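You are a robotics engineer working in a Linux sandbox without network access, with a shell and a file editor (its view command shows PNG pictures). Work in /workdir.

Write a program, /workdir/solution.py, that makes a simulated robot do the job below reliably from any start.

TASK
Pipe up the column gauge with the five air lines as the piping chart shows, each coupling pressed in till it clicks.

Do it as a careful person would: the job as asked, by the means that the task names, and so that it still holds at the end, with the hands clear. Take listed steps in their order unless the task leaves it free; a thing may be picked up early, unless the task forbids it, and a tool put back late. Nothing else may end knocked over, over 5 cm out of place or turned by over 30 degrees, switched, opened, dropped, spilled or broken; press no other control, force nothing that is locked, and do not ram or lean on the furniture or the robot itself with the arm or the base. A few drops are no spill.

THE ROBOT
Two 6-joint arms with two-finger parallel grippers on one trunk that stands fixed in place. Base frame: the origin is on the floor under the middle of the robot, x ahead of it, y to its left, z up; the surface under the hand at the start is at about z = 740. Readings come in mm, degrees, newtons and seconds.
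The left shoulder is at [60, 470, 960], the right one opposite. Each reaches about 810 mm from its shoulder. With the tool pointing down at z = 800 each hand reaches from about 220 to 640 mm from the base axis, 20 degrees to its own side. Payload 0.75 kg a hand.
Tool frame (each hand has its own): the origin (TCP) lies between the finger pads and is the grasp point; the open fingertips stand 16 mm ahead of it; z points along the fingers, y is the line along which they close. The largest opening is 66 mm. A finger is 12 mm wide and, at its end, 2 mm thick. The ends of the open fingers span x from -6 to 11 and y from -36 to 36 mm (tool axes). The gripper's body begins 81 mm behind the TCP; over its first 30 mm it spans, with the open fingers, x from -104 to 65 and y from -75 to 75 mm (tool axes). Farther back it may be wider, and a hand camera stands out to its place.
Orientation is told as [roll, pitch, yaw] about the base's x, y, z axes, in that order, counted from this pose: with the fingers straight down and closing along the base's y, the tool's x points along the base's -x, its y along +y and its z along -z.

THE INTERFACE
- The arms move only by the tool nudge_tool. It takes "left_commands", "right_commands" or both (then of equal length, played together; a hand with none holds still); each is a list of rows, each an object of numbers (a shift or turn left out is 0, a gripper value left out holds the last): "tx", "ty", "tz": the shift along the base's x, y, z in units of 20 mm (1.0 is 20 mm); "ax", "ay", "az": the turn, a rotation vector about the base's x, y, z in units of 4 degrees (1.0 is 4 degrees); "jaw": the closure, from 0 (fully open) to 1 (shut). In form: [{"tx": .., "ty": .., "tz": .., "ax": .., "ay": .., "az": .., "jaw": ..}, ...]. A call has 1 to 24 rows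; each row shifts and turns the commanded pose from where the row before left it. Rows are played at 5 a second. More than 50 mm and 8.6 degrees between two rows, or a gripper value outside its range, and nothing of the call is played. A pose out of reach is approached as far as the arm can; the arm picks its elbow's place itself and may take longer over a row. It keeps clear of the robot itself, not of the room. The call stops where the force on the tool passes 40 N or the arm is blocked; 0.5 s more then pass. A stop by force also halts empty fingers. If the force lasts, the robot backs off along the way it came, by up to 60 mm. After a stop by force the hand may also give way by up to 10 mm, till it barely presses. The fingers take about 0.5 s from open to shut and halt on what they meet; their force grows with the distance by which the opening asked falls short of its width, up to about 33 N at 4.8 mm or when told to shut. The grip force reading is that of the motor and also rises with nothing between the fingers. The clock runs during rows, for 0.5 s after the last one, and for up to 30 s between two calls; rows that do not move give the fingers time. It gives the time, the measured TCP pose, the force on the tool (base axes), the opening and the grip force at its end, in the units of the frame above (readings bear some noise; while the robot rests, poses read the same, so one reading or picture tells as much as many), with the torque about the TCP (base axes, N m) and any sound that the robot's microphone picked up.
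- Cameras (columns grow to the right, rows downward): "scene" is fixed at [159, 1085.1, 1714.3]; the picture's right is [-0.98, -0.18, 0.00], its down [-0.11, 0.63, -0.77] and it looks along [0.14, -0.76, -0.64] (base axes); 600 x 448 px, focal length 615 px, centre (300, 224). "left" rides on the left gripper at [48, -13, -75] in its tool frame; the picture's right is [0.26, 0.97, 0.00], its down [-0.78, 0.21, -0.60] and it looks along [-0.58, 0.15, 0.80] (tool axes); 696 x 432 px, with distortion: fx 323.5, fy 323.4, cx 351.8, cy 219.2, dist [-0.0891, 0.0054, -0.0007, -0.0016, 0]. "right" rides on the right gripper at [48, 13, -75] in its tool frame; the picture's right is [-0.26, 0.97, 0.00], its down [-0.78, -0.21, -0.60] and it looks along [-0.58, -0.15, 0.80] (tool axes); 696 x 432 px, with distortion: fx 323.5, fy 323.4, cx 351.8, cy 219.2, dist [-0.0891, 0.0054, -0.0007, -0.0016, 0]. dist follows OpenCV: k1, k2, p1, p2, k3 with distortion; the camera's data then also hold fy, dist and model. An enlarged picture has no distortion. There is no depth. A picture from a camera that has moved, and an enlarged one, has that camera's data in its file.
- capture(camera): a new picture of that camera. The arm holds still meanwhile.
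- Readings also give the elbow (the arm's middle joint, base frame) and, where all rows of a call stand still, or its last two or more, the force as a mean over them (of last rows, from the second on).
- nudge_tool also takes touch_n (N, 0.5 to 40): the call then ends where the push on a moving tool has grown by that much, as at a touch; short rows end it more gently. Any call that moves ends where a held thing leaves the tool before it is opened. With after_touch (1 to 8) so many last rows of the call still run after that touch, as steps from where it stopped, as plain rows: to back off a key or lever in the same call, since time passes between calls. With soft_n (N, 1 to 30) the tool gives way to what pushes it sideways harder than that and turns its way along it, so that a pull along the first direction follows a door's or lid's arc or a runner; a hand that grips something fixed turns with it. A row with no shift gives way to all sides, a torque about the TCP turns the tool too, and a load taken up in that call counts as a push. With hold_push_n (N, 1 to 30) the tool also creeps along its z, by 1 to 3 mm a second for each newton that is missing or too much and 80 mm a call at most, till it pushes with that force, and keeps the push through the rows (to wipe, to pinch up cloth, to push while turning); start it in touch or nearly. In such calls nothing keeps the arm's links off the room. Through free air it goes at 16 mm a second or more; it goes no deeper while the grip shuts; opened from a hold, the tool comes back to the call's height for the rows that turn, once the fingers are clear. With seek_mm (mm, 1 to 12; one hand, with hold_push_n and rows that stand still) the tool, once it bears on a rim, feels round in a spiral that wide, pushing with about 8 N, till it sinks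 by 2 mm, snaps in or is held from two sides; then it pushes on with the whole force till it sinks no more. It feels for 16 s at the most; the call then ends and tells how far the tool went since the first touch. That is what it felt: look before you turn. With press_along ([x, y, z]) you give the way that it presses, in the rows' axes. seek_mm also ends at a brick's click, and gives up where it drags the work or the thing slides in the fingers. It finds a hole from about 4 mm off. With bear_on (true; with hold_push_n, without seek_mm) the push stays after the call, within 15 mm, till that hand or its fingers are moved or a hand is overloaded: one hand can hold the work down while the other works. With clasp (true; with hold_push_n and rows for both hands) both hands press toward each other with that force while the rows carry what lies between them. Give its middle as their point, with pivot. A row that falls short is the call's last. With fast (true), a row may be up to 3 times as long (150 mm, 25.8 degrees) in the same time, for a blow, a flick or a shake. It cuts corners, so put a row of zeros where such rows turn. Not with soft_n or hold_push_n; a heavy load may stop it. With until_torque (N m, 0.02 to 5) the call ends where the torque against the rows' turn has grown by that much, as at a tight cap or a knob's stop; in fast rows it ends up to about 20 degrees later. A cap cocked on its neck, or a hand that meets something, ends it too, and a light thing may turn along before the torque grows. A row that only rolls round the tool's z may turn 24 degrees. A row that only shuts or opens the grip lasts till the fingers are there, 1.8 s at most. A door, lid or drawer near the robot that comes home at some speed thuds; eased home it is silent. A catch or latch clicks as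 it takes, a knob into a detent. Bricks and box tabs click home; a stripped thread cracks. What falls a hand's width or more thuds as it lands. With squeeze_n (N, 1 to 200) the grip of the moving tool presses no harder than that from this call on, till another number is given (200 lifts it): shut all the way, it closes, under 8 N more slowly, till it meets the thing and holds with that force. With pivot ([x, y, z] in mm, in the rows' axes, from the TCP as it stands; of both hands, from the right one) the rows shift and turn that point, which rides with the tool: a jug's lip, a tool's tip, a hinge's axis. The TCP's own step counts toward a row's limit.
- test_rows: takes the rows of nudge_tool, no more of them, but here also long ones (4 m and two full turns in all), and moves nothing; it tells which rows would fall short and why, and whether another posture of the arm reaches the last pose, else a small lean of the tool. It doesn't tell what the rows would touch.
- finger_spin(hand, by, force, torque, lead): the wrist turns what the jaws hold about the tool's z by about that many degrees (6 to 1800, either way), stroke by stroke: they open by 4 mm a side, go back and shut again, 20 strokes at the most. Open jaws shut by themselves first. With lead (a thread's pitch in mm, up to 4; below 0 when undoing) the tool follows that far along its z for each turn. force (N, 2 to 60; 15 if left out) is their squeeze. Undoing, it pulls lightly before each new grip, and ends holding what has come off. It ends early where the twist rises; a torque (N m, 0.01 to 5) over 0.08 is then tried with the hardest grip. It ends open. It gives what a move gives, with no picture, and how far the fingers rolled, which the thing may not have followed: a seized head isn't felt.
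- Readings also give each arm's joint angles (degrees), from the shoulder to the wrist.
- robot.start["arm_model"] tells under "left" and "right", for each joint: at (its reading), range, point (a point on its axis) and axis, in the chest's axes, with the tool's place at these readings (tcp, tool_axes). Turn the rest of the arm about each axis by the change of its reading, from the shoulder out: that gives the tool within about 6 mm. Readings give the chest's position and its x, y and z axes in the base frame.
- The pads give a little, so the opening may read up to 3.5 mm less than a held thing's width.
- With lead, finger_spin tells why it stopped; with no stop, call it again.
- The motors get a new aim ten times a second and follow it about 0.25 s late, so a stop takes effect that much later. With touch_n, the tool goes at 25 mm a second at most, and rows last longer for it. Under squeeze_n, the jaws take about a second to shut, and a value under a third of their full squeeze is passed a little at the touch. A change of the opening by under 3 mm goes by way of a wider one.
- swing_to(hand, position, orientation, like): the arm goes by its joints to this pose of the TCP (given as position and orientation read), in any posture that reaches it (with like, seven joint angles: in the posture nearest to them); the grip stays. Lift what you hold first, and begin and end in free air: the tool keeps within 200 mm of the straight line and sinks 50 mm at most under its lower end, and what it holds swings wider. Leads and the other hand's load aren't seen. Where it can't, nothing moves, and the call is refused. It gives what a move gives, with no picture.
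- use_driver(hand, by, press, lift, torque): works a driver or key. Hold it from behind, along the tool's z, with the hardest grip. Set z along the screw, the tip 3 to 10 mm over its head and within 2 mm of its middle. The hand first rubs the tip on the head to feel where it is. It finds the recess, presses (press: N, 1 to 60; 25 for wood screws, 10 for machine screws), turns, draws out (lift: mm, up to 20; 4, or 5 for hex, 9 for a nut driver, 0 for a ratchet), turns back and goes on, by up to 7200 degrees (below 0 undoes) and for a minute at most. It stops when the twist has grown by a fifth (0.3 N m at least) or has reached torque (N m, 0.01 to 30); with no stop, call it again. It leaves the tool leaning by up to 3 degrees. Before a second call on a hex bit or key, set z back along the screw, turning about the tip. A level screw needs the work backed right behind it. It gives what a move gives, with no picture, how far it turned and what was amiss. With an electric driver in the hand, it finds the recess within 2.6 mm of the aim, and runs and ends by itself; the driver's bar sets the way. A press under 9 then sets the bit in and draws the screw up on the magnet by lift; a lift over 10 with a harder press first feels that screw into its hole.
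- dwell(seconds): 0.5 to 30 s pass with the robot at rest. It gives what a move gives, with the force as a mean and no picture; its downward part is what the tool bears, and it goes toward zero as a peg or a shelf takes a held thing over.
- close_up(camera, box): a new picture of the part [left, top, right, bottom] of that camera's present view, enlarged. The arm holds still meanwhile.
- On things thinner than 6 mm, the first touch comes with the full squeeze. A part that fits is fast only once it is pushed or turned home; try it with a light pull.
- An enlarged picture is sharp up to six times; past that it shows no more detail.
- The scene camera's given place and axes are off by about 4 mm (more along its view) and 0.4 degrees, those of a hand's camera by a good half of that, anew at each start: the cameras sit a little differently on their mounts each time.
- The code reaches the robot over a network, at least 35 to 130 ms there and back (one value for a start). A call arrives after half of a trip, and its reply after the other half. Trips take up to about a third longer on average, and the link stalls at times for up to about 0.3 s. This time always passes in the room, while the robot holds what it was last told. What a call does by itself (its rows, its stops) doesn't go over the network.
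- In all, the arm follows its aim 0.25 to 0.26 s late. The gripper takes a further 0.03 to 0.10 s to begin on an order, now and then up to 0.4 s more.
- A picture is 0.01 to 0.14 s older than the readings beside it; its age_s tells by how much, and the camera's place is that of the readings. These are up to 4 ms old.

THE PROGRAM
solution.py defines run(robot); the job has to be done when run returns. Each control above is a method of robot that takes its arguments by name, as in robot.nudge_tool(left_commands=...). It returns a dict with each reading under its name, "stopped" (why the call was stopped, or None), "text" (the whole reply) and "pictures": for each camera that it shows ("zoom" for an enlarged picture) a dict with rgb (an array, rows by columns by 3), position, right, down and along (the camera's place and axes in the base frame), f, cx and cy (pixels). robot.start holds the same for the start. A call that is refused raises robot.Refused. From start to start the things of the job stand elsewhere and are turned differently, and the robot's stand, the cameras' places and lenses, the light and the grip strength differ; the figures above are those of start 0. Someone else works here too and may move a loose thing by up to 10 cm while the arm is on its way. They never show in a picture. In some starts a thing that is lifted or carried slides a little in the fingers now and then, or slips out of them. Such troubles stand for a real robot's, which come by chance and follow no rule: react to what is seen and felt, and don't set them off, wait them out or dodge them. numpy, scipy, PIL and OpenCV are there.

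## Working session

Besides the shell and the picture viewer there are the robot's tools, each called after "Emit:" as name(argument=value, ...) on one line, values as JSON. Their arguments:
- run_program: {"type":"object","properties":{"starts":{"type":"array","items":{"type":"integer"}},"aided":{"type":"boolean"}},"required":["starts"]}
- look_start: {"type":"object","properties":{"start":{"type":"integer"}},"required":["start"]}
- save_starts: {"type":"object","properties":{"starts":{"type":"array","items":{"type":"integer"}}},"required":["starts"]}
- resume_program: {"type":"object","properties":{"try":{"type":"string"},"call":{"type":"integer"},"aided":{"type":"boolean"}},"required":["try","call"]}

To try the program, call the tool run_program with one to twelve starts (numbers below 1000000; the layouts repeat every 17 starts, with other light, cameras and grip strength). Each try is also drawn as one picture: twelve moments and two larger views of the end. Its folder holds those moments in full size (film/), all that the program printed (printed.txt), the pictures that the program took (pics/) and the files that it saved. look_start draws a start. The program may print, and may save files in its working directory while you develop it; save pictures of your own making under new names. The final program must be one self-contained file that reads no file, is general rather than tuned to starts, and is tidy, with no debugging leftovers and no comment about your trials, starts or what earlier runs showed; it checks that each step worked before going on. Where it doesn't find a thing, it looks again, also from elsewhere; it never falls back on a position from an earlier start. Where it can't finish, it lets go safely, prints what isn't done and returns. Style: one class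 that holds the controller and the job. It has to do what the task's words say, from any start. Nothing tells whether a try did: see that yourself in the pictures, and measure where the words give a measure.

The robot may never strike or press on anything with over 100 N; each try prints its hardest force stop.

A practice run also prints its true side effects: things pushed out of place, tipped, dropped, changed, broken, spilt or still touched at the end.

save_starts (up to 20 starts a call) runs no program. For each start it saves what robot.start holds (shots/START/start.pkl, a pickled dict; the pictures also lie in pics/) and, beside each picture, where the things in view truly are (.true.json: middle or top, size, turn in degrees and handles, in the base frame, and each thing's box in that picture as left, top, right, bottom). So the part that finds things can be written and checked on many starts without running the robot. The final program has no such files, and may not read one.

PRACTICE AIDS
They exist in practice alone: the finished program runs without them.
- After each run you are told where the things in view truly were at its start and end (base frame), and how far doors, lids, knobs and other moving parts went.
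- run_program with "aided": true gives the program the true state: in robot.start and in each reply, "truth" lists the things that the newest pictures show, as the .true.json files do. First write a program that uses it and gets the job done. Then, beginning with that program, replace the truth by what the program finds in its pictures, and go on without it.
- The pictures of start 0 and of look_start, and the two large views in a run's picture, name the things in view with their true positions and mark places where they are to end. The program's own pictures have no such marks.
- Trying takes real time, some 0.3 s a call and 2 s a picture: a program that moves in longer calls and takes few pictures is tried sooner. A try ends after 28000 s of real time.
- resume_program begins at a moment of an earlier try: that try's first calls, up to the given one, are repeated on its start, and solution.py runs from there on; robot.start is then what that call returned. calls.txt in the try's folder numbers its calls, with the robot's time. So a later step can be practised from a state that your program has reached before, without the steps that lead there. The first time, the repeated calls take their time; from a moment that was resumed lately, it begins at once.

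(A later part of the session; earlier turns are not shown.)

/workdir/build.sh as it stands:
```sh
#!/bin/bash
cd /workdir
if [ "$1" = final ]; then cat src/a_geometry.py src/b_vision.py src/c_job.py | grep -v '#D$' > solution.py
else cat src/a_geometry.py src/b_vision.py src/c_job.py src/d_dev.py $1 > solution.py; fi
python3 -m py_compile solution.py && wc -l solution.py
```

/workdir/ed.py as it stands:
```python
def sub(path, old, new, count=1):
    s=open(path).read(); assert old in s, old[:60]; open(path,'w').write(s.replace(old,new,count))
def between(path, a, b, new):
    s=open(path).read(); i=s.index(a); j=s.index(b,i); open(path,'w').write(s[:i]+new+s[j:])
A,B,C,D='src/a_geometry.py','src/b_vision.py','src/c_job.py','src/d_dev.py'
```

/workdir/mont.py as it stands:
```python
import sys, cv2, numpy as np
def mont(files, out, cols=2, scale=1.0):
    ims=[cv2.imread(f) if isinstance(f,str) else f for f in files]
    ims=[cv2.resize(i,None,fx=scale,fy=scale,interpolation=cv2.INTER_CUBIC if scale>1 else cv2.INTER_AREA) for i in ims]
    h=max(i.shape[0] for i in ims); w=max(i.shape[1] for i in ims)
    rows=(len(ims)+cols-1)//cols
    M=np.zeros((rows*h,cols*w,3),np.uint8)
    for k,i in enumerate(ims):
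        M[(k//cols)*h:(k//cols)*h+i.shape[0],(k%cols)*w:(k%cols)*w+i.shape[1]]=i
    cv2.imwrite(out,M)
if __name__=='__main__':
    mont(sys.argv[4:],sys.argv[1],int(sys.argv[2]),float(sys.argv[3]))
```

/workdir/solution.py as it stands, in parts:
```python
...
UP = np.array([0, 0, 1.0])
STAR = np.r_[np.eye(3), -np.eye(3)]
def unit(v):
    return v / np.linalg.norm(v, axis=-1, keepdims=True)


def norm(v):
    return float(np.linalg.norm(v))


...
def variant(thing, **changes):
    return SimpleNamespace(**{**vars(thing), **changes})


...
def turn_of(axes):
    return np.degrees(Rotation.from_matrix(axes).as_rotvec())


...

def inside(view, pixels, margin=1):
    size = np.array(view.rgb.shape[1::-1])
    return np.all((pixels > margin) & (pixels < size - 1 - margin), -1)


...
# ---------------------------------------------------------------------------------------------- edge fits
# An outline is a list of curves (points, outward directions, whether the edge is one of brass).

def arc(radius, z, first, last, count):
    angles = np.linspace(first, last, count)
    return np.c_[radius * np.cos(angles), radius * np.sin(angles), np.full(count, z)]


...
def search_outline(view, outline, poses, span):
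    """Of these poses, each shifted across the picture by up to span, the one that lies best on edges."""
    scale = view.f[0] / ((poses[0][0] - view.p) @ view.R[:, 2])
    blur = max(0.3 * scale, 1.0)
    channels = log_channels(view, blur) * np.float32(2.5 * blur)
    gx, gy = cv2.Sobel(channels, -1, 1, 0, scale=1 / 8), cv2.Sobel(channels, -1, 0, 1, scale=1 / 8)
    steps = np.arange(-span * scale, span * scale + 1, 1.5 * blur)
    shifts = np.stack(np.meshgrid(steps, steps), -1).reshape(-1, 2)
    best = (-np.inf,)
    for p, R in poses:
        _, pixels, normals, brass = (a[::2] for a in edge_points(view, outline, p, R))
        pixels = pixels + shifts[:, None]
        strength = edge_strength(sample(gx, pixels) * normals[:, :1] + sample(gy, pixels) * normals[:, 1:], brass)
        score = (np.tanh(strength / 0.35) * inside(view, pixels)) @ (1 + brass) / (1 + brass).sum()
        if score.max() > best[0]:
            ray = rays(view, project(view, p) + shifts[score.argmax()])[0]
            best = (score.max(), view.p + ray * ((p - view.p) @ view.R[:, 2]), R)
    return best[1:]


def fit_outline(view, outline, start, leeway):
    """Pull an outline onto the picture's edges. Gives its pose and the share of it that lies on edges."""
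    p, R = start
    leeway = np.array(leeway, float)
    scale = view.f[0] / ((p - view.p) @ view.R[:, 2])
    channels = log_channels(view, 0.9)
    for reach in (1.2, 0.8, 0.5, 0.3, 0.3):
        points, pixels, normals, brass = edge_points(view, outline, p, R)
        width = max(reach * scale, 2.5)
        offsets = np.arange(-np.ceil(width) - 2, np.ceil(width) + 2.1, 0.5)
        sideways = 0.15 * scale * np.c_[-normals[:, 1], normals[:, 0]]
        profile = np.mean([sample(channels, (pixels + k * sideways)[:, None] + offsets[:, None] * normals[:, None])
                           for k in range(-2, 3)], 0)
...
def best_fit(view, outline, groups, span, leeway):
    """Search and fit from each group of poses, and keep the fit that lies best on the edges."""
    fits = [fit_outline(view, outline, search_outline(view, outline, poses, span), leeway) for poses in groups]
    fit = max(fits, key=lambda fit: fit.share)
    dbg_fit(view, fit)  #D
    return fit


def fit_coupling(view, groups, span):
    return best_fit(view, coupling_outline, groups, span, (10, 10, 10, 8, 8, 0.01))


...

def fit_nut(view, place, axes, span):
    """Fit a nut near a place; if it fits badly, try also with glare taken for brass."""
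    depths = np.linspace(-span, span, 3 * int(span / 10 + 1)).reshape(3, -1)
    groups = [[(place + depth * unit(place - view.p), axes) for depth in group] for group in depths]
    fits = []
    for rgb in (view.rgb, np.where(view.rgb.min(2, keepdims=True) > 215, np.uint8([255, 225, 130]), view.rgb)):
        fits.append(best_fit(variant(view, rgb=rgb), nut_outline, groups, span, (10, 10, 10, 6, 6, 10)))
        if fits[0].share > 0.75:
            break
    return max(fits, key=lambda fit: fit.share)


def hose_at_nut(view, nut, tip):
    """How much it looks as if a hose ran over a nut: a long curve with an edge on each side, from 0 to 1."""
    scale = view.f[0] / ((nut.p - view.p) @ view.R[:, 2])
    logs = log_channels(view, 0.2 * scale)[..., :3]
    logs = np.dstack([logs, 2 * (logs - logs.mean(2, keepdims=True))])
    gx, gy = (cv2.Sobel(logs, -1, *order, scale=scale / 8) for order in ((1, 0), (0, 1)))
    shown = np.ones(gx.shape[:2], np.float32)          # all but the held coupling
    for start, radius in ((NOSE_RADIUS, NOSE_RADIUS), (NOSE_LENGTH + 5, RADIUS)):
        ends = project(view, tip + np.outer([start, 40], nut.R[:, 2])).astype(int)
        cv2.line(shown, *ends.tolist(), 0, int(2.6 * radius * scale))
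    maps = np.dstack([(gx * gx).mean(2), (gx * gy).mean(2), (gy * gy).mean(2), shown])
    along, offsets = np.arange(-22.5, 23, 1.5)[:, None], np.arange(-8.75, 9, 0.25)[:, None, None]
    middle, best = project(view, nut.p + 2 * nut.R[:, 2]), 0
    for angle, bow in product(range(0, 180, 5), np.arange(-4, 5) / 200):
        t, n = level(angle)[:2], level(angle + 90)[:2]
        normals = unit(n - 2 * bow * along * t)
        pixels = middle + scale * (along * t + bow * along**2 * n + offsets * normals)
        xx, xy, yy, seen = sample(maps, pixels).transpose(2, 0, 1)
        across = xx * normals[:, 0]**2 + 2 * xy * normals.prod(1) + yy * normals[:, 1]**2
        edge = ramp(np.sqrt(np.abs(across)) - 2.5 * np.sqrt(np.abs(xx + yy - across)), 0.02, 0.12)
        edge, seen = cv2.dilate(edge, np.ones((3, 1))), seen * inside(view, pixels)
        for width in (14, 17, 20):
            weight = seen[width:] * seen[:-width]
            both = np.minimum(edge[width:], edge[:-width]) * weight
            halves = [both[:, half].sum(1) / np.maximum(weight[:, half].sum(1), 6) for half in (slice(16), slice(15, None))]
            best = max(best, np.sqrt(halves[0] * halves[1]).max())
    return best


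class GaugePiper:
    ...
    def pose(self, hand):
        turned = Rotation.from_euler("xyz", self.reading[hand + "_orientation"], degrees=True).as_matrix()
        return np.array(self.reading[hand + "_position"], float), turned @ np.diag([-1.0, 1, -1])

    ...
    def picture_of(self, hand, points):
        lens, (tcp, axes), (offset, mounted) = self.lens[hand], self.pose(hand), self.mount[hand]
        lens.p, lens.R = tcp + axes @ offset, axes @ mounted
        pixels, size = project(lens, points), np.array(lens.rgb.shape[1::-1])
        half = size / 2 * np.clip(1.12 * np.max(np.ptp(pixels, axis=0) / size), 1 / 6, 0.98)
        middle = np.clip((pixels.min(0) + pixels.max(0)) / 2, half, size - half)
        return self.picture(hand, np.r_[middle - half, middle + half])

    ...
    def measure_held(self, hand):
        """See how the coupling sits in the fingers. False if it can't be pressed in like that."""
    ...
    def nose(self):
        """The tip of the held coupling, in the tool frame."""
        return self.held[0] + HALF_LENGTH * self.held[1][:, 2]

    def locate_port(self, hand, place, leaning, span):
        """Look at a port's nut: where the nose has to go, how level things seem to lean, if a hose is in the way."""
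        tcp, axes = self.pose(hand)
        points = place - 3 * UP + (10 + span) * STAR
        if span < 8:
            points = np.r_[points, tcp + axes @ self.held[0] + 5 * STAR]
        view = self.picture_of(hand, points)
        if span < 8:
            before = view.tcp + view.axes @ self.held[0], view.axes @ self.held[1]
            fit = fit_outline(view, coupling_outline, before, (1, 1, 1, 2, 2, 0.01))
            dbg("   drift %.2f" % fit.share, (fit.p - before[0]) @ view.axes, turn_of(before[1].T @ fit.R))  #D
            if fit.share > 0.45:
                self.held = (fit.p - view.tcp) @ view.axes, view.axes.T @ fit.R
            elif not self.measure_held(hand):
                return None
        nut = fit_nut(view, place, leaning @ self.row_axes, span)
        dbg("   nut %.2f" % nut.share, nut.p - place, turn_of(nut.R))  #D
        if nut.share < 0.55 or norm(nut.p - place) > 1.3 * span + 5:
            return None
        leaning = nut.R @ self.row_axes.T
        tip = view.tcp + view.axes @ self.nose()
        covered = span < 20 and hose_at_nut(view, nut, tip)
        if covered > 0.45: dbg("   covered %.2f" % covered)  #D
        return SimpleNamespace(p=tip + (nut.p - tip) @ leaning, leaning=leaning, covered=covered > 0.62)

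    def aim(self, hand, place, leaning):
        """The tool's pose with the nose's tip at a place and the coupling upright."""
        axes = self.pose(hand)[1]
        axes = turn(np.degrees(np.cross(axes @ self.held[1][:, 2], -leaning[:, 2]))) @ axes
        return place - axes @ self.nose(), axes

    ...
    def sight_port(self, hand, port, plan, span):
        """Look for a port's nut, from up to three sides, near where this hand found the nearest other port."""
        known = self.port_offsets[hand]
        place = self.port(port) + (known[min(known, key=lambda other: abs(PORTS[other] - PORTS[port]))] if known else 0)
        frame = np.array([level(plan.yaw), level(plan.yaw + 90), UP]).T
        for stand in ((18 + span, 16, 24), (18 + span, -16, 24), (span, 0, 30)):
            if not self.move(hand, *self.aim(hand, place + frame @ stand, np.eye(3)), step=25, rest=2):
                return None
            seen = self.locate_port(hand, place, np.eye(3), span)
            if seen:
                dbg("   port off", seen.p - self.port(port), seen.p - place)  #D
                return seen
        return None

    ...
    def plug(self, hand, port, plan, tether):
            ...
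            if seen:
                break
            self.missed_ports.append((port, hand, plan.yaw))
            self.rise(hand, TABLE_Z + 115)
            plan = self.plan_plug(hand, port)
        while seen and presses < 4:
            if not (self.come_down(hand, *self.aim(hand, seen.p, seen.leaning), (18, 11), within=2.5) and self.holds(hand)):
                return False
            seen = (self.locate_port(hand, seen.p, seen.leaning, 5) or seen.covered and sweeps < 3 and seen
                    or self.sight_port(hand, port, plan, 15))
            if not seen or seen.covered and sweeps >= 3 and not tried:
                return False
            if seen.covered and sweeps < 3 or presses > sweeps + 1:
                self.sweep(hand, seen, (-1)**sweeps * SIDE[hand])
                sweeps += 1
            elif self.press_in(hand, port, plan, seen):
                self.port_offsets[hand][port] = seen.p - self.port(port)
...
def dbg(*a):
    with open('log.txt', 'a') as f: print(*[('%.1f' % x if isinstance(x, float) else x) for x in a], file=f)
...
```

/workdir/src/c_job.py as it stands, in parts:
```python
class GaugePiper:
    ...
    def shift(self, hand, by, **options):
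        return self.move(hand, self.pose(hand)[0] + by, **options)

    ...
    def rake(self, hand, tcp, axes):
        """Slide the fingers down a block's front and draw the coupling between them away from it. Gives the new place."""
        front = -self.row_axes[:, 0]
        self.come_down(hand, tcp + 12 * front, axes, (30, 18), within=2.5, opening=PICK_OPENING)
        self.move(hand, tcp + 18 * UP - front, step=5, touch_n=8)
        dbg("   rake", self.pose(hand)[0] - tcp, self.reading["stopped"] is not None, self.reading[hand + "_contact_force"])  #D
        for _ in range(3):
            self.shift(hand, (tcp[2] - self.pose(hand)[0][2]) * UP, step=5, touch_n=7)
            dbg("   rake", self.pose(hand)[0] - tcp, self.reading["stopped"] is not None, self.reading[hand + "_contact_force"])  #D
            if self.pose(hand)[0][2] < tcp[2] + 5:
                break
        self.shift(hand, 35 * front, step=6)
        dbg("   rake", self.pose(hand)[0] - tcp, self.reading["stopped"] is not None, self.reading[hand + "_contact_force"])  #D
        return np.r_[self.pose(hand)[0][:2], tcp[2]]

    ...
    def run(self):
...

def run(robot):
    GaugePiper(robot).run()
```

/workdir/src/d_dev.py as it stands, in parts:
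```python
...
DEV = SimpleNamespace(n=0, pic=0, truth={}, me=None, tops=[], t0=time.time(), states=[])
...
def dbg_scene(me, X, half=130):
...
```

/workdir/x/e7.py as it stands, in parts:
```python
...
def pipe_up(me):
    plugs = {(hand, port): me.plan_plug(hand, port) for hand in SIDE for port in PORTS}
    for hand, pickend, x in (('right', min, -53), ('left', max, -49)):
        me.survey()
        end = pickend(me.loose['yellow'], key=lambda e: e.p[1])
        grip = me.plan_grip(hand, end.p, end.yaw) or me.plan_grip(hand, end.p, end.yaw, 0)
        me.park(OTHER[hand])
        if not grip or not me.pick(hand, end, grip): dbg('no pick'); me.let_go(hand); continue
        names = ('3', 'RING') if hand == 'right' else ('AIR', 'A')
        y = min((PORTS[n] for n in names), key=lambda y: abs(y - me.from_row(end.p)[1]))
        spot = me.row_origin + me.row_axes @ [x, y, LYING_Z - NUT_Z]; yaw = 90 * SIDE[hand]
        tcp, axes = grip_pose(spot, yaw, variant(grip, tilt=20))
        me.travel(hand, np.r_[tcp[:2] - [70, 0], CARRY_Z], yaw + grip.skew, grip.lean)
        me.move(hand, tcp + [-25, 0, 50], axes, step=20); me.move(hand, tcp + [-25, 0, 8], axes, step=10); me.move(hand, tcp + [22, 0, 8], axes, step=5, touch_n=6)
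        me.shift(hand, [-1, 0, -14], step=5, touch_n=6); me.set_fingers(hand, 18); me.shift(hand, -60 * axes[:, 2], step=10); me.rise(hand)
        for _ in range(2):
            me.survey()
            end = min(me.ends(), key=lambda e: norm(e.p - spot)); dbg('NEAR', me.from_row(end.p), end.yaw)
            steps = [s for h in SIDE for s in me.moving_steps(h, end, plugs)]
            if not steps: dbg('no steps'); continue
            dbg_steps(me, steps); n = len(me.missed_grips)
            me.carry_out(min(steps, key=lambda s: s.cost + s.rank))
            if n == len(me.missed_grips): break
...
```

```bash
cd /workdir && python3 - <<'EOF'
from ed import *
between(B, "def fit_nut(", "def hose_at_nut(", '''def fit_nut(view, place, axes, span):
    """Fit a nut near a place; if it fits badly, try also with small patches of glare taken for brass."""
    depths = np.linspace(-span, span, 3 * int(span / 10 + 1)).reshape(3, -1)
    groups = [[(place + depth * unit(place - view.p), axes) for depth in group] for group in depths]
    plain = best_fit(view, nut_outline, groups, span, NUT_LEEWAY)
    if plain.share > 0.7:
        return plain
    glare = view.rgb.min(2) > 215
    _, labels, stats, _ = cv2.connectedComponentsWithStats(glare.astype(np.uint8), connectivity=4)
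    glare &= stats[labels, cv2.CC_STAT_AREA] < 200 * pixels_per_mm(view, place)**2
    tinted = variant(view, rgb=np.where(glare[..., None], np.uint8([255, 225, 130]), view.rgb))
    other = best_fit(tinted, nut_outline, groups, span, NUT_LEEWAY)
    return other if other.share > plain.share + 0.15 * (plain.share > 0.55) else plain


''')
sub(B, "def inside(view", '''def pixels_per_mm(view, point):
    return view.f[0] / ((point - view.p) @ view.R[:, 2])


def inside(view''')
sub(B, "scale = view.f[0] / ((poses[0][0] - view.p) @ view.R[:, 2])", "scale = pixels_per_mm(view, poses[0][0])")
sub(B, "scale = view.f[0] / ((p - view.p) @ view.R[:, 2])", "scale = pixels_per_mm(view, p)")
sub(B, "scale = view.f[0] / ((nut.p - view.p) @ view.R[:, 2])", "scale = pixels_per_mm(view, nut.p)")
sub(B, '''# An outline is a list of curves (points, outward directions, whether the edge is one of brass).
''', '''# An outline is a list of curves (points, outward directions, whether the edge is one of brass).
# A leeway tells how far a fit may shift and turn it, along and about its own axes.

NUT_LEEWAY, COUPLING_LEEWAY, HELD_LEEWAY = (10, 10, 10, 6, 6, 10), (10, 10, 10, 8, 8, 0.01), (1, 1, 1, 2, 2, 0.01)

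''')
sub(B, "groups, span, (10, 10, 10, 8, 8, 0.01))", "groups, span, COUPLING_LEEWAY)")
between(C, "    def locate_port(", "    def aim(", '''    def locate_port(self, hand, guess, span):
        """Look at a port's nut: where the nose has to go, how level things seem to lean, if a hose is in the way."""
        tcp, axes = self.pose(hand)
        points = guess.p - 3 * UP + (10 + span) * STAR
        if span < 8:
            points = np.r_[points, tcp + axes @ self.held[0] + 5 * STAR]
        view = self.picture_of(hand, points)
        if span < 8:
            before = view.tcp + view.axes @ self.held[0], view.axes @ self.held[1]
            fit = fit_outline(view, coupling_outline, before, HELD_LEEWAY)
            dbg("   drift %.2f" % fit.share, (fit.p - before[0]) @ view.axes, turn_of(before[1].T @ fit.R))  #D
            if fit.share > 0.45:
                self.held = (fit.p - view.tcp) @ view.axes, view.axes.T @ fit.R
            elif not self.measure_held(hand):
                return None
        nut = fit_nut(view, guess.p, guess.leaning @ self.row_axes, span)
        dbg("   nut %.2f" % nut.share, nut.p - guess.p, turn_of(nut.R))  #D
        if nut.share < 0.55 or norm(nut.p - guess.p) > 1.3 * span + 5:
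            return None
        leaning = nut.R @ self.row_axes.T
        tip = view.tcp + view.axes @ self.nose()
        covered = span < 20 and hose_at_nut(view, nut, tip)
        if covered > 0.45: dbg("   covered %.2f" % covered)  #D
        # A poor fit is unsure of the distance, so along the line of sight it is weighed against the guess.
        ray, doubt = unit(nut.p - view.p), 0.5 + 7 * max(0.88 - nut.share, 0)
        place = nut.p + ray * ((guess.p - nut.p) @ ray) * doubt**2 / (doubt**2 + guess.doubt**2 + 2.5)
        return SimpleNamespace(p=tip + (place - tip) @ leaning, leaning=leaning, doubt=doubt, covered=covered > 0.62)

''')
sub(C, "seen = self.locate_port(hand, place, np.eye(3), span)", "seen = self.locate_port(hand, SimpleNamespace(p=place, leaning=np.eye(3), doubt=span), span)")
sub(C, "self.locate_port(hand, seen.p, seen.leaning, 5)", "self.locate_port(hand, seen, 5)")
s=open('x/e7.py').read()
s=s.replace("(('right', min, -53), ('left', max, -49))","(('left', max, -49), ('right', min, -49), ('left', max, -47))").replace("names = ('3', 'RING') if hand == 'right' else ('AIR', 'A')","names = ('3',) if hand == 'right' else ('A',) if x == -49 else ('AIR',)")
open('x/e7.py','w').write(s)
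EOF
./build.sh x/e7.py; rm -f runs/027*/looks.pkl.bak; grep -n "(1, 1, 1, 2" solution.py
```

```text
1623 solution.py
447:NUT_LEEWAY, COUPLING_LEEWAY, HELD_LEEWAY = (10, 10, 10, 6, 6, 10), (10, 10, 10, 8, 8, 0.01), (1, 1, 1, 2, 2, 0.01)
```

Emit:
run_program(starts=[104,22,46,2], aided=true)

```text
start 104: the program ran to its end; ended at 284 s after 270 calls; force stops 0; side effects: none; picture: runs/028_start104/film.png
truly, at the start (base frame, mm): black air line middle [363.0, 237.0, 743.0]; black coupling middle [394.0, 406.0, 747.0], turned -19.0 degrees; black coupling middle [331.0, 69.0, 747.0], turned -15.0 degrees; blue air line middle [377.0, -252.0, 743.0]; blue coupling middle [382.0, -70.0, 747.0], turned -3.0 degrees; blue coupling middle [373.0, -433.0, 747.0], turned -3.0 degrees; yellow air line middle [359.0, -6.0, 742.0]; yellow coupling middle [399.0, 273.0, 747.0], turned -15.0 degrees; yellow coupling middle [319.0, -284.0, 747.0], turned -14.0 degrees; red air line middle [321.0, 179.0, 743.0]; red coupling middle [338.0, 390.0, 747.0], turned -6.0 degrees; red coupling middle [304.0, -32.0, 747.0], turned -6.0 degrees; green air line middle [370.0, -6.0, 744.0]; green coupling middle [357.0, 264.0, 747.0], turned -82.0 degrees; green coupling middle [359.0, -277.0, 747.0], turned -5.0 degrees
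truly, at the end (base frame, mm): black air line middle [357.0, 237.0, 743.0]; black coupling middle [394.0, 405.0, 747.0], turned -6.0 degrees; black coupling middle [320.0, 70.0, 747.0], turned 175.0 degrees; blue air line middle [381.0, -251.0, 743.0]; blue coupling middle [394.0, -70.0, 747.0], turned 178.0 degrees; blue coupling middle [373.0, -433.0, 747.0], turned 8.0 degrees; yellow air line middle [344.0, -57.0, 755.0]; yellow coupling middle [446.0, 96.0, 747.0], turned -31.0 degrees; yellow coupling middle [336.0, -249.0, 747.0], turned -111.0 degrees; red air line middle [318.0, 180.0, 743.0]; red coupling middle [338.0, 390.0, 747.0], turned -7.0 degrees; red coupling middle [304.0, -32.0, 747.0], turned 179.0 degrees; green air line middle [348.0, -13.0, 744.0]; green coupling middle [355.0, 255.0, 747.0], turned -9.0 degrees; green coupling middle [359.0, -282.0, 747.0], turned 178.0 degrees
Not done: the black line is not in port BLOW or A.
Not done: the blue line is not in port B or AIR.
Not done: the yellow line is not in port 1 or RING.
Not done: the red line is not in port 2 or BORE.
Not done: the green line is not in port 3 or WIDTH.
RESULT 0 misses 4 0

start 22: the program ran to its end; ended at 199 s after 185 calls; force stops 0; side effects: none; picture: runs/028_start22/film.png
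truly, at the start (base frame, mm): black air line middle [346.0, 295.0, 743.0]; black coupling middle [369.0, 465.0, 747.0], turned -7.0 degrees; black coupling middle [325.0, 124.0, 747.0], turned -6.0 degrees; blue air line middle [307.0, -182.0, 743.0]; blue coupling middle [323.0, -2.0, 747.0], turned -11.0 degrees; blue coupling middle [292.0, -363.0, 747.0], turned -9.0 degrees; yellow air line middle [450.0, -27.0, 742.0]; yellow coupling middle [468.0, 254.0, 747.0], turned -6.0 degrees; yellow coupling middle [432.0, -308.0, 747.0], turned -6.0 degrees; red air line middle [329.0, -86.0, 745.0]; red coupling middle [346.0, 29.0, 747.0], turned -84.0 degrees; red coupling middle [376.0, -252.0, 747.0], turned 171.0 degrees; green air line middle [404.0, 59.0, 744.0]; green coupling middle [433.0, 328.0, 747.0], turned -7.0 degrees; green coupling middle [414.0, -207.0, 747.0], turned -154.0 degrees
truly, at the end (base frame, mm): black air line middle [347.0, 295.0, 743.0]; black coupling middle [369.0, 465.0, 747.0], turned -9.0 degrees; black coupling middle [318.0, 127.0, 747.0], turned -17.0 degrees; blue air line middle [307.0, -182.0, 743.0]; blue coupling middle [323.0, -2.0, 747.0], turned -4.0 degrees; blue coupling middle [292.0, -363.0, 747.0], turned -6.0 degrees; yellow air line middle [411.0, -50.0, 747.0]; yellow coupling middle [430.0, 217.0, 747.0], turned 176.0 degrees; yellow coupling middle [388.0, -311.0, 747.0], turned -38.0 degrees; red air line middle [335.0, -69.0, 745.0]; red coupling middle [325.0, 108.0, 747.0], turned -36.0 degrees; red coupling middle [376.0, -252.0, 747.0], turned 171.0 degrees; green air line middle [394.0, 59.0, 744.0]; green coupling middle [435.0, 327.0, 747.0], turned -10.0 degrees; green coupling middle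 [413.0, -206.0, 747.0], turned -156.0 degrees
Not done: the black line is not in port BLOW or A.
Not done: the blue line is not in port B or AIR.
Not done: the yellow line is not in port 1 or RING.
Not done: the red line is not in port 2 or BORE.
Not done: the green line is not in port 3 or WIDTH.
RESULT 0 misses 0 0

start 46: the program ran to its end; ended at 252 s after 223 calls; force stops 0; side effects: none; picture: runs/028_start46/film.png
truly, at the start (base frame, mm): black air line middle [286.0, 245.0, 743.0]; black coupling middle [284.0, 417.0, 747.0], turned -2.0 degrees; black coupling middle [288.0, 74.0, 747.0], turned -2.0 degrees; blue air line middle [405.0, -182.0, 745.0]; blue coupling middle [449.0, -8.0, 747.0], turned 166.0 degrees; blue coupling middle [386.0, -362.0, 747.0], turned -6.0 degrees; yellow air line middle [458.0, -18.0, 742.0]; yellow coupling middle [472.0, 263.0, 747.0], turned -5.0 degrees; yellow coupling middle [445.0, -299.0, 747.0], turned -5.0 degrees; red air line middle [399.0, 126.0, 744.0]; red coupling middle [351.0, 331.0, 747.0], turned 6.0 degrees; red coupling middle [436.0, -79.0, 747.0], turned -178.0 degrees; green air line middle [392.0, 25.0, 742.0]; green coupling middle [430.0, 293.0, 747.0], turned -8.0 degrees; green coupling middle [354.0, -243.0, 747.0], turned -14.0 degrees
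truly, at the end (base frame, mm): black air line middle [286.0, 245.0, 743.0]; black coupling middle [284.0, 417.0, 747.0], turned -2.0 degrees; black coupling middle [288.0, 74.0, 747.0], turned -2.0 degrees; blue air line middle [331.0, -191.0, 744.0]; blue coupling middle [370.0, -28.0, 747.0], turned 150.0 degrees; blue coupling middle [401.0, -343.0, 747.0], turned 49.0 degrees; yellow air line middle [436.0, 148.0, 744.0]; yellow coupling middle [394.0, 419.0, 747.0], turned -153.0 degrees; yellow coupling middle [467.0, -129.0, 747.0], turned 3.0 degrees; red air line middle [341.0, 62.0, 743.0]; red coupling middle [364.0, 272.0, 747.0], turned 172.0 degrees; red coupling middle [329.0, -149.0, 747.0], turned -2.0 degrees; green air line middle [392.0, 25.0, 743.0]; green coupling middle [420.0, 294.0, 747.0], turned 7.0 degrees; green coupling middle [352.0, -243.0, 747.0], turned 168.0 degrees
Not done: the black line is not in port BLOW or A.
Not done: the blue line is not in port B or AIR.
Not done: the yellow line is not in port 1 or RING.
Not done: the red line is not in port 2 or BORE.
Not done: the green line is not in port 3 or WIDTH.
RESULT 0 misses 0 0

start 2: the program ran to its end; ended at 271 s after 239 calls; force stops 0; side effects: none; picture: runs/028_start2/film.png
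truly, at the start (base frame, mm): black air line middle [363.0, 237.0, 743.0]; black coupling middle [394.0, 406.0, 747.0], turned -19.0 degrees; black coupling middle [331.0, 69.0, 747.0], turned -15.0 degrees; blue air line middle [377.0, -252.0, 743.0]; blue coupling middle [382.0, -70.0, 747.0], turned -3.0 degrees; blue coupling middle [373.0, -433.0, 747.0], turned -3.0 degrees; yellow air line middle [359.0, -6.0, 742.0]; yellow coupling middle [399.0, 273.0, 747.0], turned -15.0 degrees; yellow coupling middle [319.0, -284.0, 747.0], turned -14.0 degrees; red air line middle [321.0, 178.0, 743.0]; red coupling middle [338.0, 389.0, 747.0], turned -6.0 degrees; red coupling middle [304.0, -32.0, 747.0], turned -6.0 degrees; green air line middle [370.0, -6.0, 744.0]; green coupling middle [357.0, 264.0, 747.0], turned -82.0 degrees; green coupling middle [359.0, -277.0, 747.0], turned -5.0 degrees
truly, at the end (base frame, mm): black air line middle [359.0, 230.0, 743.0]; black coupling middle [394.0, 398.0, 747.0], turned 169.0 degrees; black coupling middle [331.0, 61.0, 747.0], turned -9.0 degrees; blue air line middle [383.0, -255.0, 743.0]; blue coupling middle [387.0, -73.0, 747.0], turned -173.0 degrees; blue coupling middle [370.0, -436.0, 747.0], turned -180.0 degrees; yellow air line middle [326.0, -35.0, 752.0]; yellow coupling middle [447.0, 99.0, 747.0], turned 176.0 degrees; yellow coupling middle [326.0, -176.0, 747.0], turned -80.0 degrees; red air line middle [316.0, 179.0, 743.0]; red coupling middle [338.0, 390.0, 747.0], turned 1.0 degrees; red coupling middle [291.0, -31.0, 747.0], turned 177.0 degrees; green air line middle [329.0, -18.0, 744.0]; green coupling middle [347.0, 242.0, 747.0], turned -23.0 degrees; green coupling middle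 [358.0, -283.0, 747.0], turned 163.0 degrees
Not done: the black line is not in port BLOW or A.
Not done: the blue line is not in port B or AIR.
Not done: the yellow line is not in port 1 or RING.
Not done: the red line is not in port 2 or BORE.
Not done: the green line is not in port 3 or WIDTH.
RESULT 0 misses 2 0
```

```bash
cd /workdir && for d in runs/028*; do echo == $d; awk '/^NEAR/{p=1} /^SURVEY/{p=0} p' $d/log.txt | grep -v "lying\|fit \|down miss" | sed 's/  */ /g; s/STEP \(.\).*-> .*lean/\1 lean/; s/skew/sk/; s/tail 0//; s/True/T/; s/False/F/; s/\[[^]]*,[^]]*\]//' | cut -c1-90 | tr '\n' '|' | sed 's/NEAR/\nNEAR/g'; echo; done
```

```text
== runs/028_start104

NEAR [-47.9 304.2 -35. ] 91.4|l lean 33 sk 0 tilt 20 | rake [-0.8 -1.1 18.6] F | rake [-0.7 -0.8 17.4] T | rake [-1.1 -1.2 16.1] T | rake [-1.5 -1.2 15.6] T | rake [-34.8 2.1 11.5] F | touch [ 1.8 -3.4 4.3] F | touch [ 0.7 -2.2 -1.2] T | width 0.0| then 0.0| PICK FAILED|
NEAR [-47.5 303.7 -35. ] 91.4|l lean 0 sk 0 tilt 20 | rake [-1.2 -1.3 18. ] F | rake [-1.6 -1.6 15.4] T | rake [-2.8 -2.4 12.9] T | rake [-2.4 -2.6 10.9] T | rake [-34.9 0.7 9.6] F | touch [ 3.3 -2.9 4.5] F | touch [ 2.3 -2.4 0.4] T | width 0.3| then 0.3| PICK FAILED|
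NEAR [-75.8 -71.9 -35. ] -126.6|r lean 0 sk 0 tilt 0 | touch [-0.1 -1.4 0.4] T | width 12.4|
NEAR [-47.9 116.3 -35. ] 56.8|l lean 0 sk 0 tilt 20 | PICK FAILED|
NEAR [-45.2 114. -35. ] 75.2|l lean 33 sk 180 tilt 20 | rake [-3.1 0.7 17.8] T | rake [-3.3 0.9 17.6] T | rake [-3.2 0.8 17.6] T | rake [-3.3 0.8 17.6] T | rake [-38.9 2. 9.9] F | touch [ 2.8 -3.8 9.9] F | touch [ 0.5 -1. -4. ] F | width 0.0| then 0.0| PICK FAILED|
== runs/028_start2

NEAR [-47.8 303. -35. ] 88.6|l lean 33 sk 0 tilt 20 | rake [-2.8 -0.6 16.7] F | rake [-2.6 -0.3 7.8] T | rake [-3.4 -0.8 5.8] T | rake [-3.3 -0.7 5.8] F | rake [-35.1 3.3 -2.7] F | touch [-1.5 -0.4 -3. ] F | width 12.1|
NEAR [-70.9 -66.5 -35. ] -101.6|r lean 0 sk 0 tilt 0 | touch [-0.6 0.2 2. ] T | width 12.6|
NEAR [-41.7 118.7 -35. ] -125.5|l lean -15 sk 0 tilt 20 | PICK FAILED|
NEAR [-47.6 116.3 -35. ] 88.7|l lean 18 sk 0 tilt 20 | rake [ 3.1 -5.3 30.5] F | rake [ 3.3 -6.2 23.2] T | rake [ 3.4 -6.3 23.2] T | rake [ 3.5 -6.4 23.2] T | rake [-31. -3.2 13.8] F | touch [ 0.3 -2.1 9. ] F | touch [ 0. -1.6 -2.3] F | width 0.0| then 0.0| PICK FAILED|
== runs/028_start22

NEAR [-120.6 -11.8 -35. ] 76.0|r lean 33 sk 0 tilt 0 | touch [ 0.2 0.2 -1.5] T | width 12.7|
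NEAR [-57.9 136. -35. ] 49.5|l lean 33 sk 0 tilt 0 | route cost 215.0 15| touch [-1. -0.4 -4.9] F | width 12.6|
== runs/028_start46

NEAR [-47.3 306. -35. ] 82.9|l lean 33 sk 0 tilt 20 | rake [-1.7 -3. 17.7] F | rake [-3. -1.9 0.6] F | rake [-25.5 0.5 0.1] F | touch [-2.6 0.5 -0.3] T | width 12.2|
NEAR [-80.3 -58.4 -35. ] -68.9|r lean 0 sk 0 tilt 0 | touch [-0.8 -1.6 -0.4] T | width 12.8|
NEAR [-69.1 86.5 -35. ] 19.7|l lean 33 sk 0 tilt 0 | touch [ 0.1 -0.8 0.6] T | width 13.0|
```

```bash
cd /workdir && python3 - <<'EOF'
from ed import *
sub(C, """        self.shift(hand, 35 * front, step=6)
""", """        dbg_scene(self, tcp + 25 * UP, 90); dbg_hand(self, hand, tcp)  #D
        self.shift(hand, 35 * front, step=6)
""")
s=open(D).read()
s=s.replace("def run(robot):","def dbg_hand(me, hand, X):\n    v = me.picture_of(hand, X + 45 * STAR); cv2.imwrite('lost%03d.jpg' % DEV.n, v.rgb[..., ::-1])\ndef run(robot):")
open(D,'w').write(s)
s=open('x/e7.py').read()
open('x/e9.py','w').write(s.replace("(('left', max, -49), ('right', min, -49), ('left', max, -47))","(('left', max, -49), ('left', max, -47))"))
EOF
./build.sh x/e9.py
```

```text
1626 solution.py
```

Emit:
run_program(starts=[104,2], aided=true)

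```text
start 104: the program ran to its end; ended at 199 s after 193 calls; force stops 0; side effects: none; picture: runs/029_start104/film.png
truly, at the start (base frame, mm): black air line middle [363.0, 237.0, 743.0]; black coupling middle [394.0, 406.0, 747.0], turned -19.0 degrees; black coupling middle [331.0, 69.0, 747.0], turned -15.0 degrees; blue air line middle [377.0, -252.0, 743.0]; blue coupling middle [382.0, -70.0, 747.0], turned -3.0 degrees; blue coupling middle [373.0, -433.0, 747.0], turned -3.0 degrees; yellow air line middle [359.0, -6.0, 742.0]; yellow coupling middle [399.0, 273.0, 747.0], turned -15.0 degrees; yellow coupling middle [319.0, -284.0, 747.0], turned -14.0 degrees; red air line middle [321.0, 179.0, 743.0]; red coupling middle [338.0, 390.0, 747.0], turned -6.0 degrees; red coupling middle [304.0, -32.0, 747.0], turned -6.0 degrees; green air line middle [370.0, -6.0, 744.0]; green coupling middle [357.0, 264.0, 747.0], turned -82.0 degrees; green coupling middle [359.0, -277.0, 747.0], turned -5.0 degrees
truly, at the end (base frame, mm): black air line middle [357.0, 237.0, 743.0]; black coupling middle [393.0, 405.0, 747.0], turned -9.0 degrees; black coupling middle [318.0, 70.0, 747.0], turned 175.0 degrees; blue air line middle [378.0, -252.0, 743.0]; blue coupling middle [381.0, -70.0, 747.0], turned 17.0 degrees; blue coupling middle [375.0, -433.0, 747.0], turned 16.0 degrees; yellow air line middle [335.0, 41.0, 746.0]; yellow coupling middle [391.0, 297.0, 747.0], turned 2.0 degrees; yellow coupling middle [331.0, -232.0, 747.0], turned 144.0 degrees; red air line middle [318.0, 177.0, 743.0]; red coupling middle [340.0, 387.0, 747.0], turned 24.0 degrees; red coupling middle [297.0, -34.0, 747.0], turned 118.0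 degrees; green air line middle [339.0, -4.0, 744.0]; green coupling middle [353.0, 266.0, 747.0], turned -6.0 degrees; green coupling middle [358.0, -274.0, 747.0], turned -174.0 degrees
Not done: the black line is not in port BLOW or A.
Not done: the blue line is not in port B or AIR.
Not done: the yellow line is not in port 1 or RING.
Not done: the red line is not in port 2 or BORE.
Not done: the green line is not in port 3 or WIDTH.
RESULT 0 misses 1 0

start 2: the program ran to its end; ended at 228 s after 208 calls; force stops 0; side effects: none; picture: runs/029_start2/film.png
truly, at the start (base frame, mm): black air line middle [363.0, 237.0, 743.0]; black coupling middle [394.0, 406.0, 747.0], turned -19.0 degrees; black coupling middle [331.0, 69.0, 747.0], turned -15.0 degrees; blue air line middle [377.0, -252.0, 743.0]; blue coupling middle [382.0, -70.0, 747.0], turned -3.0 degrees; blue coupling middle [373.0, -433.0, 747.0], turned -3.0 degrees; yellow air line middle [359.0, -6.0, 742.0]; yellow coupling middle [399.0, 273.0, 747.0], turned -15.0 degrees; yellow coupling middle [319.0, -284.0, 747.0], turned -14.0 degrees; red air line middle [321.0, 178.0, 743.0]; red coupling middle [338.0, 389.0, 747.0], turned -6.0 degrees; red coupling middle [304.0, -32.0, 747.0], turned -6.0 degrees; green air line middle [370.0, -6.0, 744.0]; green coupling middle [357.0, 264.0, 747.0], turned -82.0 degrees; green coupling middle [359.0, -277.0, 747.0], turned -5.0 degrees
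truly, at the end (base frame, mm): black air line middle [360.0, 236.0, 743.0]; black coupling middle [395.0, 404.0, 747.0], turned 12.0 degrees; black coupling middle [302.0, 77.0, 747.0], turned 126.0 degrees; blue air line middle [379.0, -252.0, 743.0]; blue coupling middle [388.0, -71.0, 747.0], turned 180.0 degrees; blue coupling middle [373.0, -433.0, 747.0], turned 0.0 degrees; yellow air line middle [249.0, 28.0, 676.0]; yellow coupling middle [436.0, 95.0, 747.0], turned 152.0 degrees; yellow coupling middle [181.0, 16.0, 454.0], turned -132.0 degrees; red air line middle [303.0, 184.0, 746.0]; red coupling middle [330.0, 391.0, 747.0], turned -1.0 degrees; red coupling middle [229.0, -12.0, 747.0], turned 156.0 degrees; green air line middle [338.0, -3.0, 745.0]; green coupling middle [359.0, 265.0, 747.0], turned 4.0 degrees; green coupling middle [360.0, -272.0, 747.0], turned 6.0 degrees
Not done: the black line is not in port BLOW or A.
Not done: the blue line is not in port B or AIR.
Not done: the yellow line is not in port 1 or RING.
Not done: the red line is not in port 2 or BORE.
Not done: the green line is not in port 3 or WIDTH.
RESULT 0 misses 3 0
```

```bash
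cd /workdir; for d in runs/029*; do echo == $d; awk '/^NEAR/{p=1} /^SURVEY/{p=0} p' $d/log.txt | grep -v "lying\|fit \|down miss" | sed 's/  */ /g; s/STEP \(.\).*-> .*lean/\1 lean/; s/skew/sk/; s/tail 0//; s/True/T/; s/False/F/' | cut -c1-90 | tr '\n' '|' | sed 's/NEAR/\nNEAR/g'; echo; done; python3 mont.py v/m.jpg 4 0.65 $(for d in runs/029*; do for f in $d/scene*.jpg; do n=$(basename $f .jpg | tr -dc 0-9); echo $f $d/lost$(printf %03d $((10#$n+1))).jpg; done; done)
```

```text
== runs/029_start104

NEAR [-48.6 303.8 -35. ] 87.6|l lean 33 sk 0 tilt 20 | rake [ 0.1 -0.4 20.7] F [-2.5, 2.5, 0.3]| rake [-0.2 0.2 6.7] T [-3.0, 1.6, 4.4]| rake [-0.2 0.1 6.5] T [-3.6, 1.2, 5.4]| rake [-0.2 0.1 6.5] F [-6.0, 1.9, 7.6]| rake [-29.9 2.4 -1.3] F [4.0, -1.8, 0.7]| touch [-1.3 -0.9 -1.9] F [-0.6, 0.2, 4.2]| width 12.4|
NEAR [-48.2 127. -35. ] 54.4|l lean 33 sk 0 tilt 20 | rake [-1.7 0.6 23.3] F [-1.7, 2.7, 1.7]| rake [-1.2 0.7 0.4] F [-3.0, 2.7, 1.3]| rake [-22.4 6.9 -1.4] F [5.4, -3.0, 3.8]| touch [-2.2 0. -1.8] T [0.4, 1.6, 0.2]| width 2.2| then 2.2| PICK FAILED|
NEAR [-52.9 149.2 -35. ] 33.6|l lean 18 sk 0 tilt 0 | touch [ 1.2 -0.4 -1. ] F [-0.8, 0.8, 5.8]| width 12.6|
== runs/029_start2

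NEAR [-51.4 303. -35. ] 93.9|l lean 33 sk 0 tilt 20 | rake [-0.1 -2.6 21.4] F [-2.6, 2.1, 0.5]| rake [-1.3 -1.6 11. ] T [-2.7, 1.2, 3.7]| rake [-1.6 -1.6 10.7] T [-1.3, 1.3, 1.1]| rake [-1.6 -1.7 10.6] T [-2.9, 1.5, 2.0]| rake [-34. 1. 5.8] F [2.7, -2.2, -3.4]| touch [ 0.8 -3. 4. ] F [-1.2, 0.7, 0.9]| touch [-0.6 -1.4 -2.6] F [-1.8, -0.8, 7.0]| width 0.0| then 0.0| PICK FAILED|
NEAR [-51.5 304. -35. ] 94.2|l lean 0 sk 0 tilt 20 | rake [-3.6 0.9 15.6] F [-2.5, 1.5, 1.5]| rake [-3.1 1. 1. ] F [-1.0, 0.4, 2.0]| rake [-29. 2.4 -0.1] F [6.2, -1.2, 2.7]| touch [-1.6 0. -0.9] F [0.0, 1.5, 5.9]| width 12.6|
NEAR [-91.9 77.1 -35. ] -92.2|l lean 33 sk 0 tilt 0 | PICK FAILED|
NEAR [-48.3 110.8 -35. ] 59.0|l lean 33 sk 0 tilt 20 | rake [-1.1 -5.1 27.6] F [-0.9, 2.2, -0.4]| rake [ 0.7 -7.1 10.1] F [-2.4, 3.4, 5.8]| rake [ 3.3 -9. 10.4] T [2.0, -2.0, 4.1]| rake [ 3.7 -9.3 10.6] T [0.1, -1.8, 1.9]| rake [-32. -5.9 1.1] F [2.8, -4.6, -1.6]| touch [-0.7 -3.7 5.9] F [-2.4, 3.7, 0.6]| touch [ 1. -0.3 -1.7] F [-2.0, 4.3, 1.9]| width 0.0| then 0.0| PICK FAILED|
```

View /workdir/v/m.jpg

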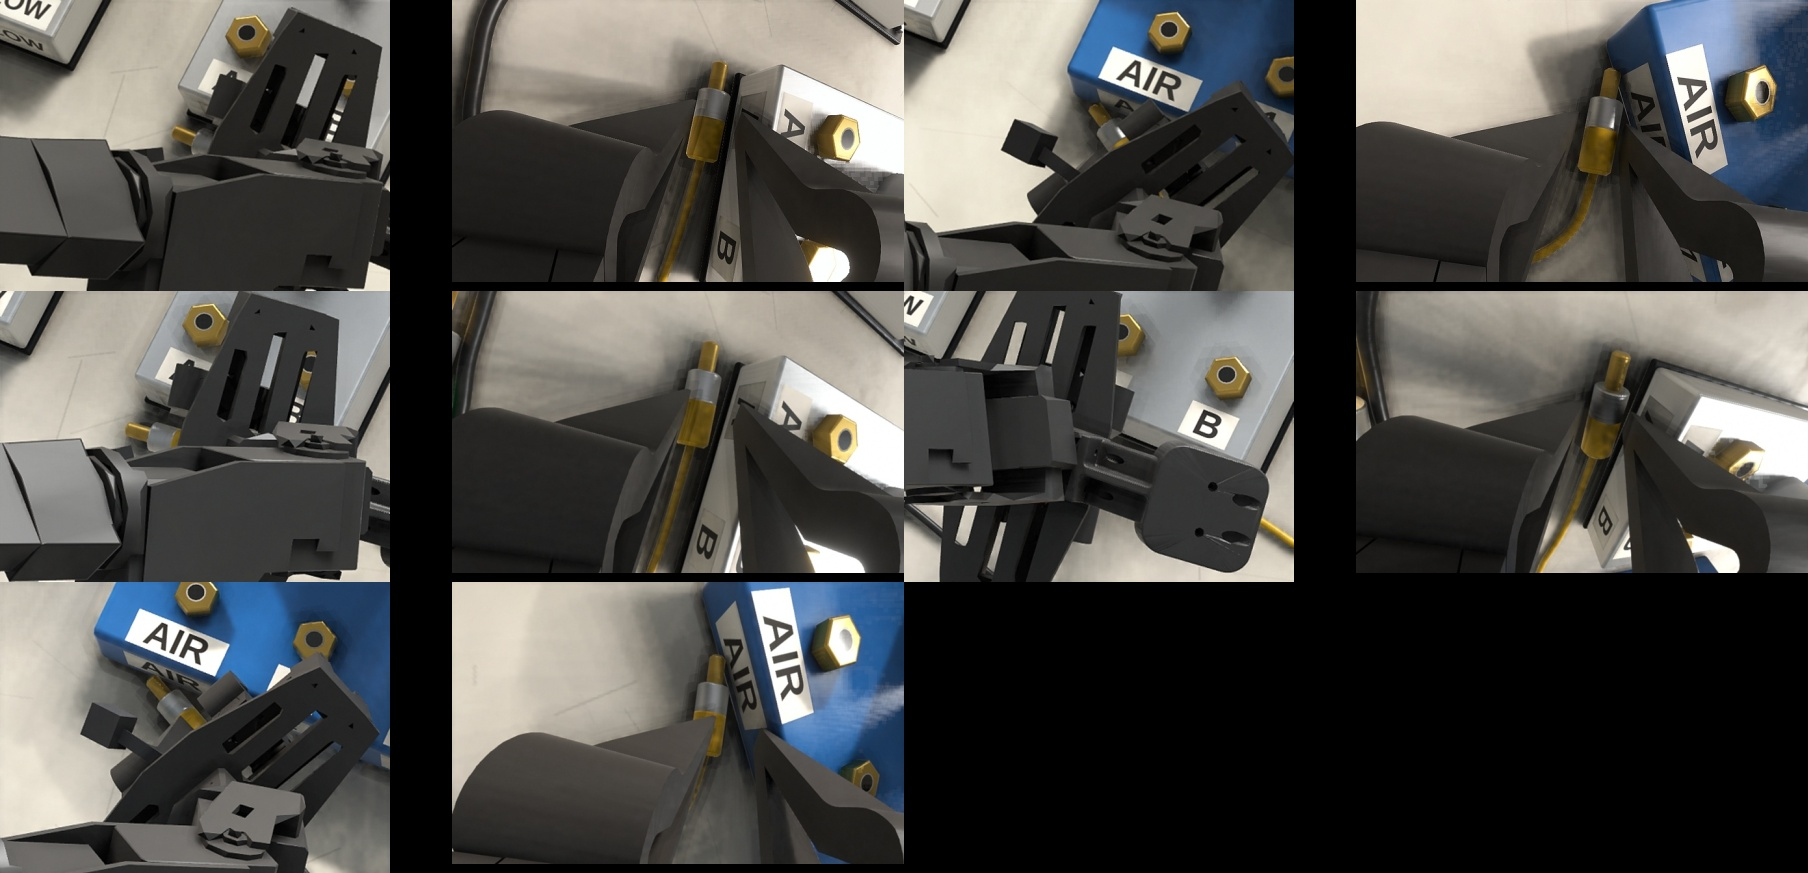

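```bash
cd /workdir && ls && wc -l src/*.py && cat build.sh
```

```text
__pycache__
base.py
build.sh
cal0.py
cal1.py
det.py
dev2.py
e1.py
ed.py
far.py
fit.py
fp.py
g1.py
g2.py
ins.py
ins2.py
k.py
k2.py
lab.py
last.sh
mont.py
nutset.py
nutshow.py
pics
q.py
q2.py
rep.py
runs
shots
show.sh
sock.py
solution.py
src
src_v1
src_v2
src_v3
ss.py
st.py
start0
stat2.py
stat2v.py
stat3.py
t.py
t2.py
t3.py
tr.py
tube.py
v
vis0.py
x
  150 src/a_geometry.py
  478 src/b_vision.py
  917 src/c_job.py
   54 src/d_dev.py
 1599 total
#!/bin/bash
cd /workdir
if [ "$1" = final ]; then cat src/a_geometry.py src/b_vision.py src/c_job.py | grep -v '#D$' > solution.py
else cat src/a_geometry.py src/b_vision.py src/c_job.py src/d_dev.py $1 > solution.py; fi
python3 -m py_compile solution.py && wc -l solution.py
```

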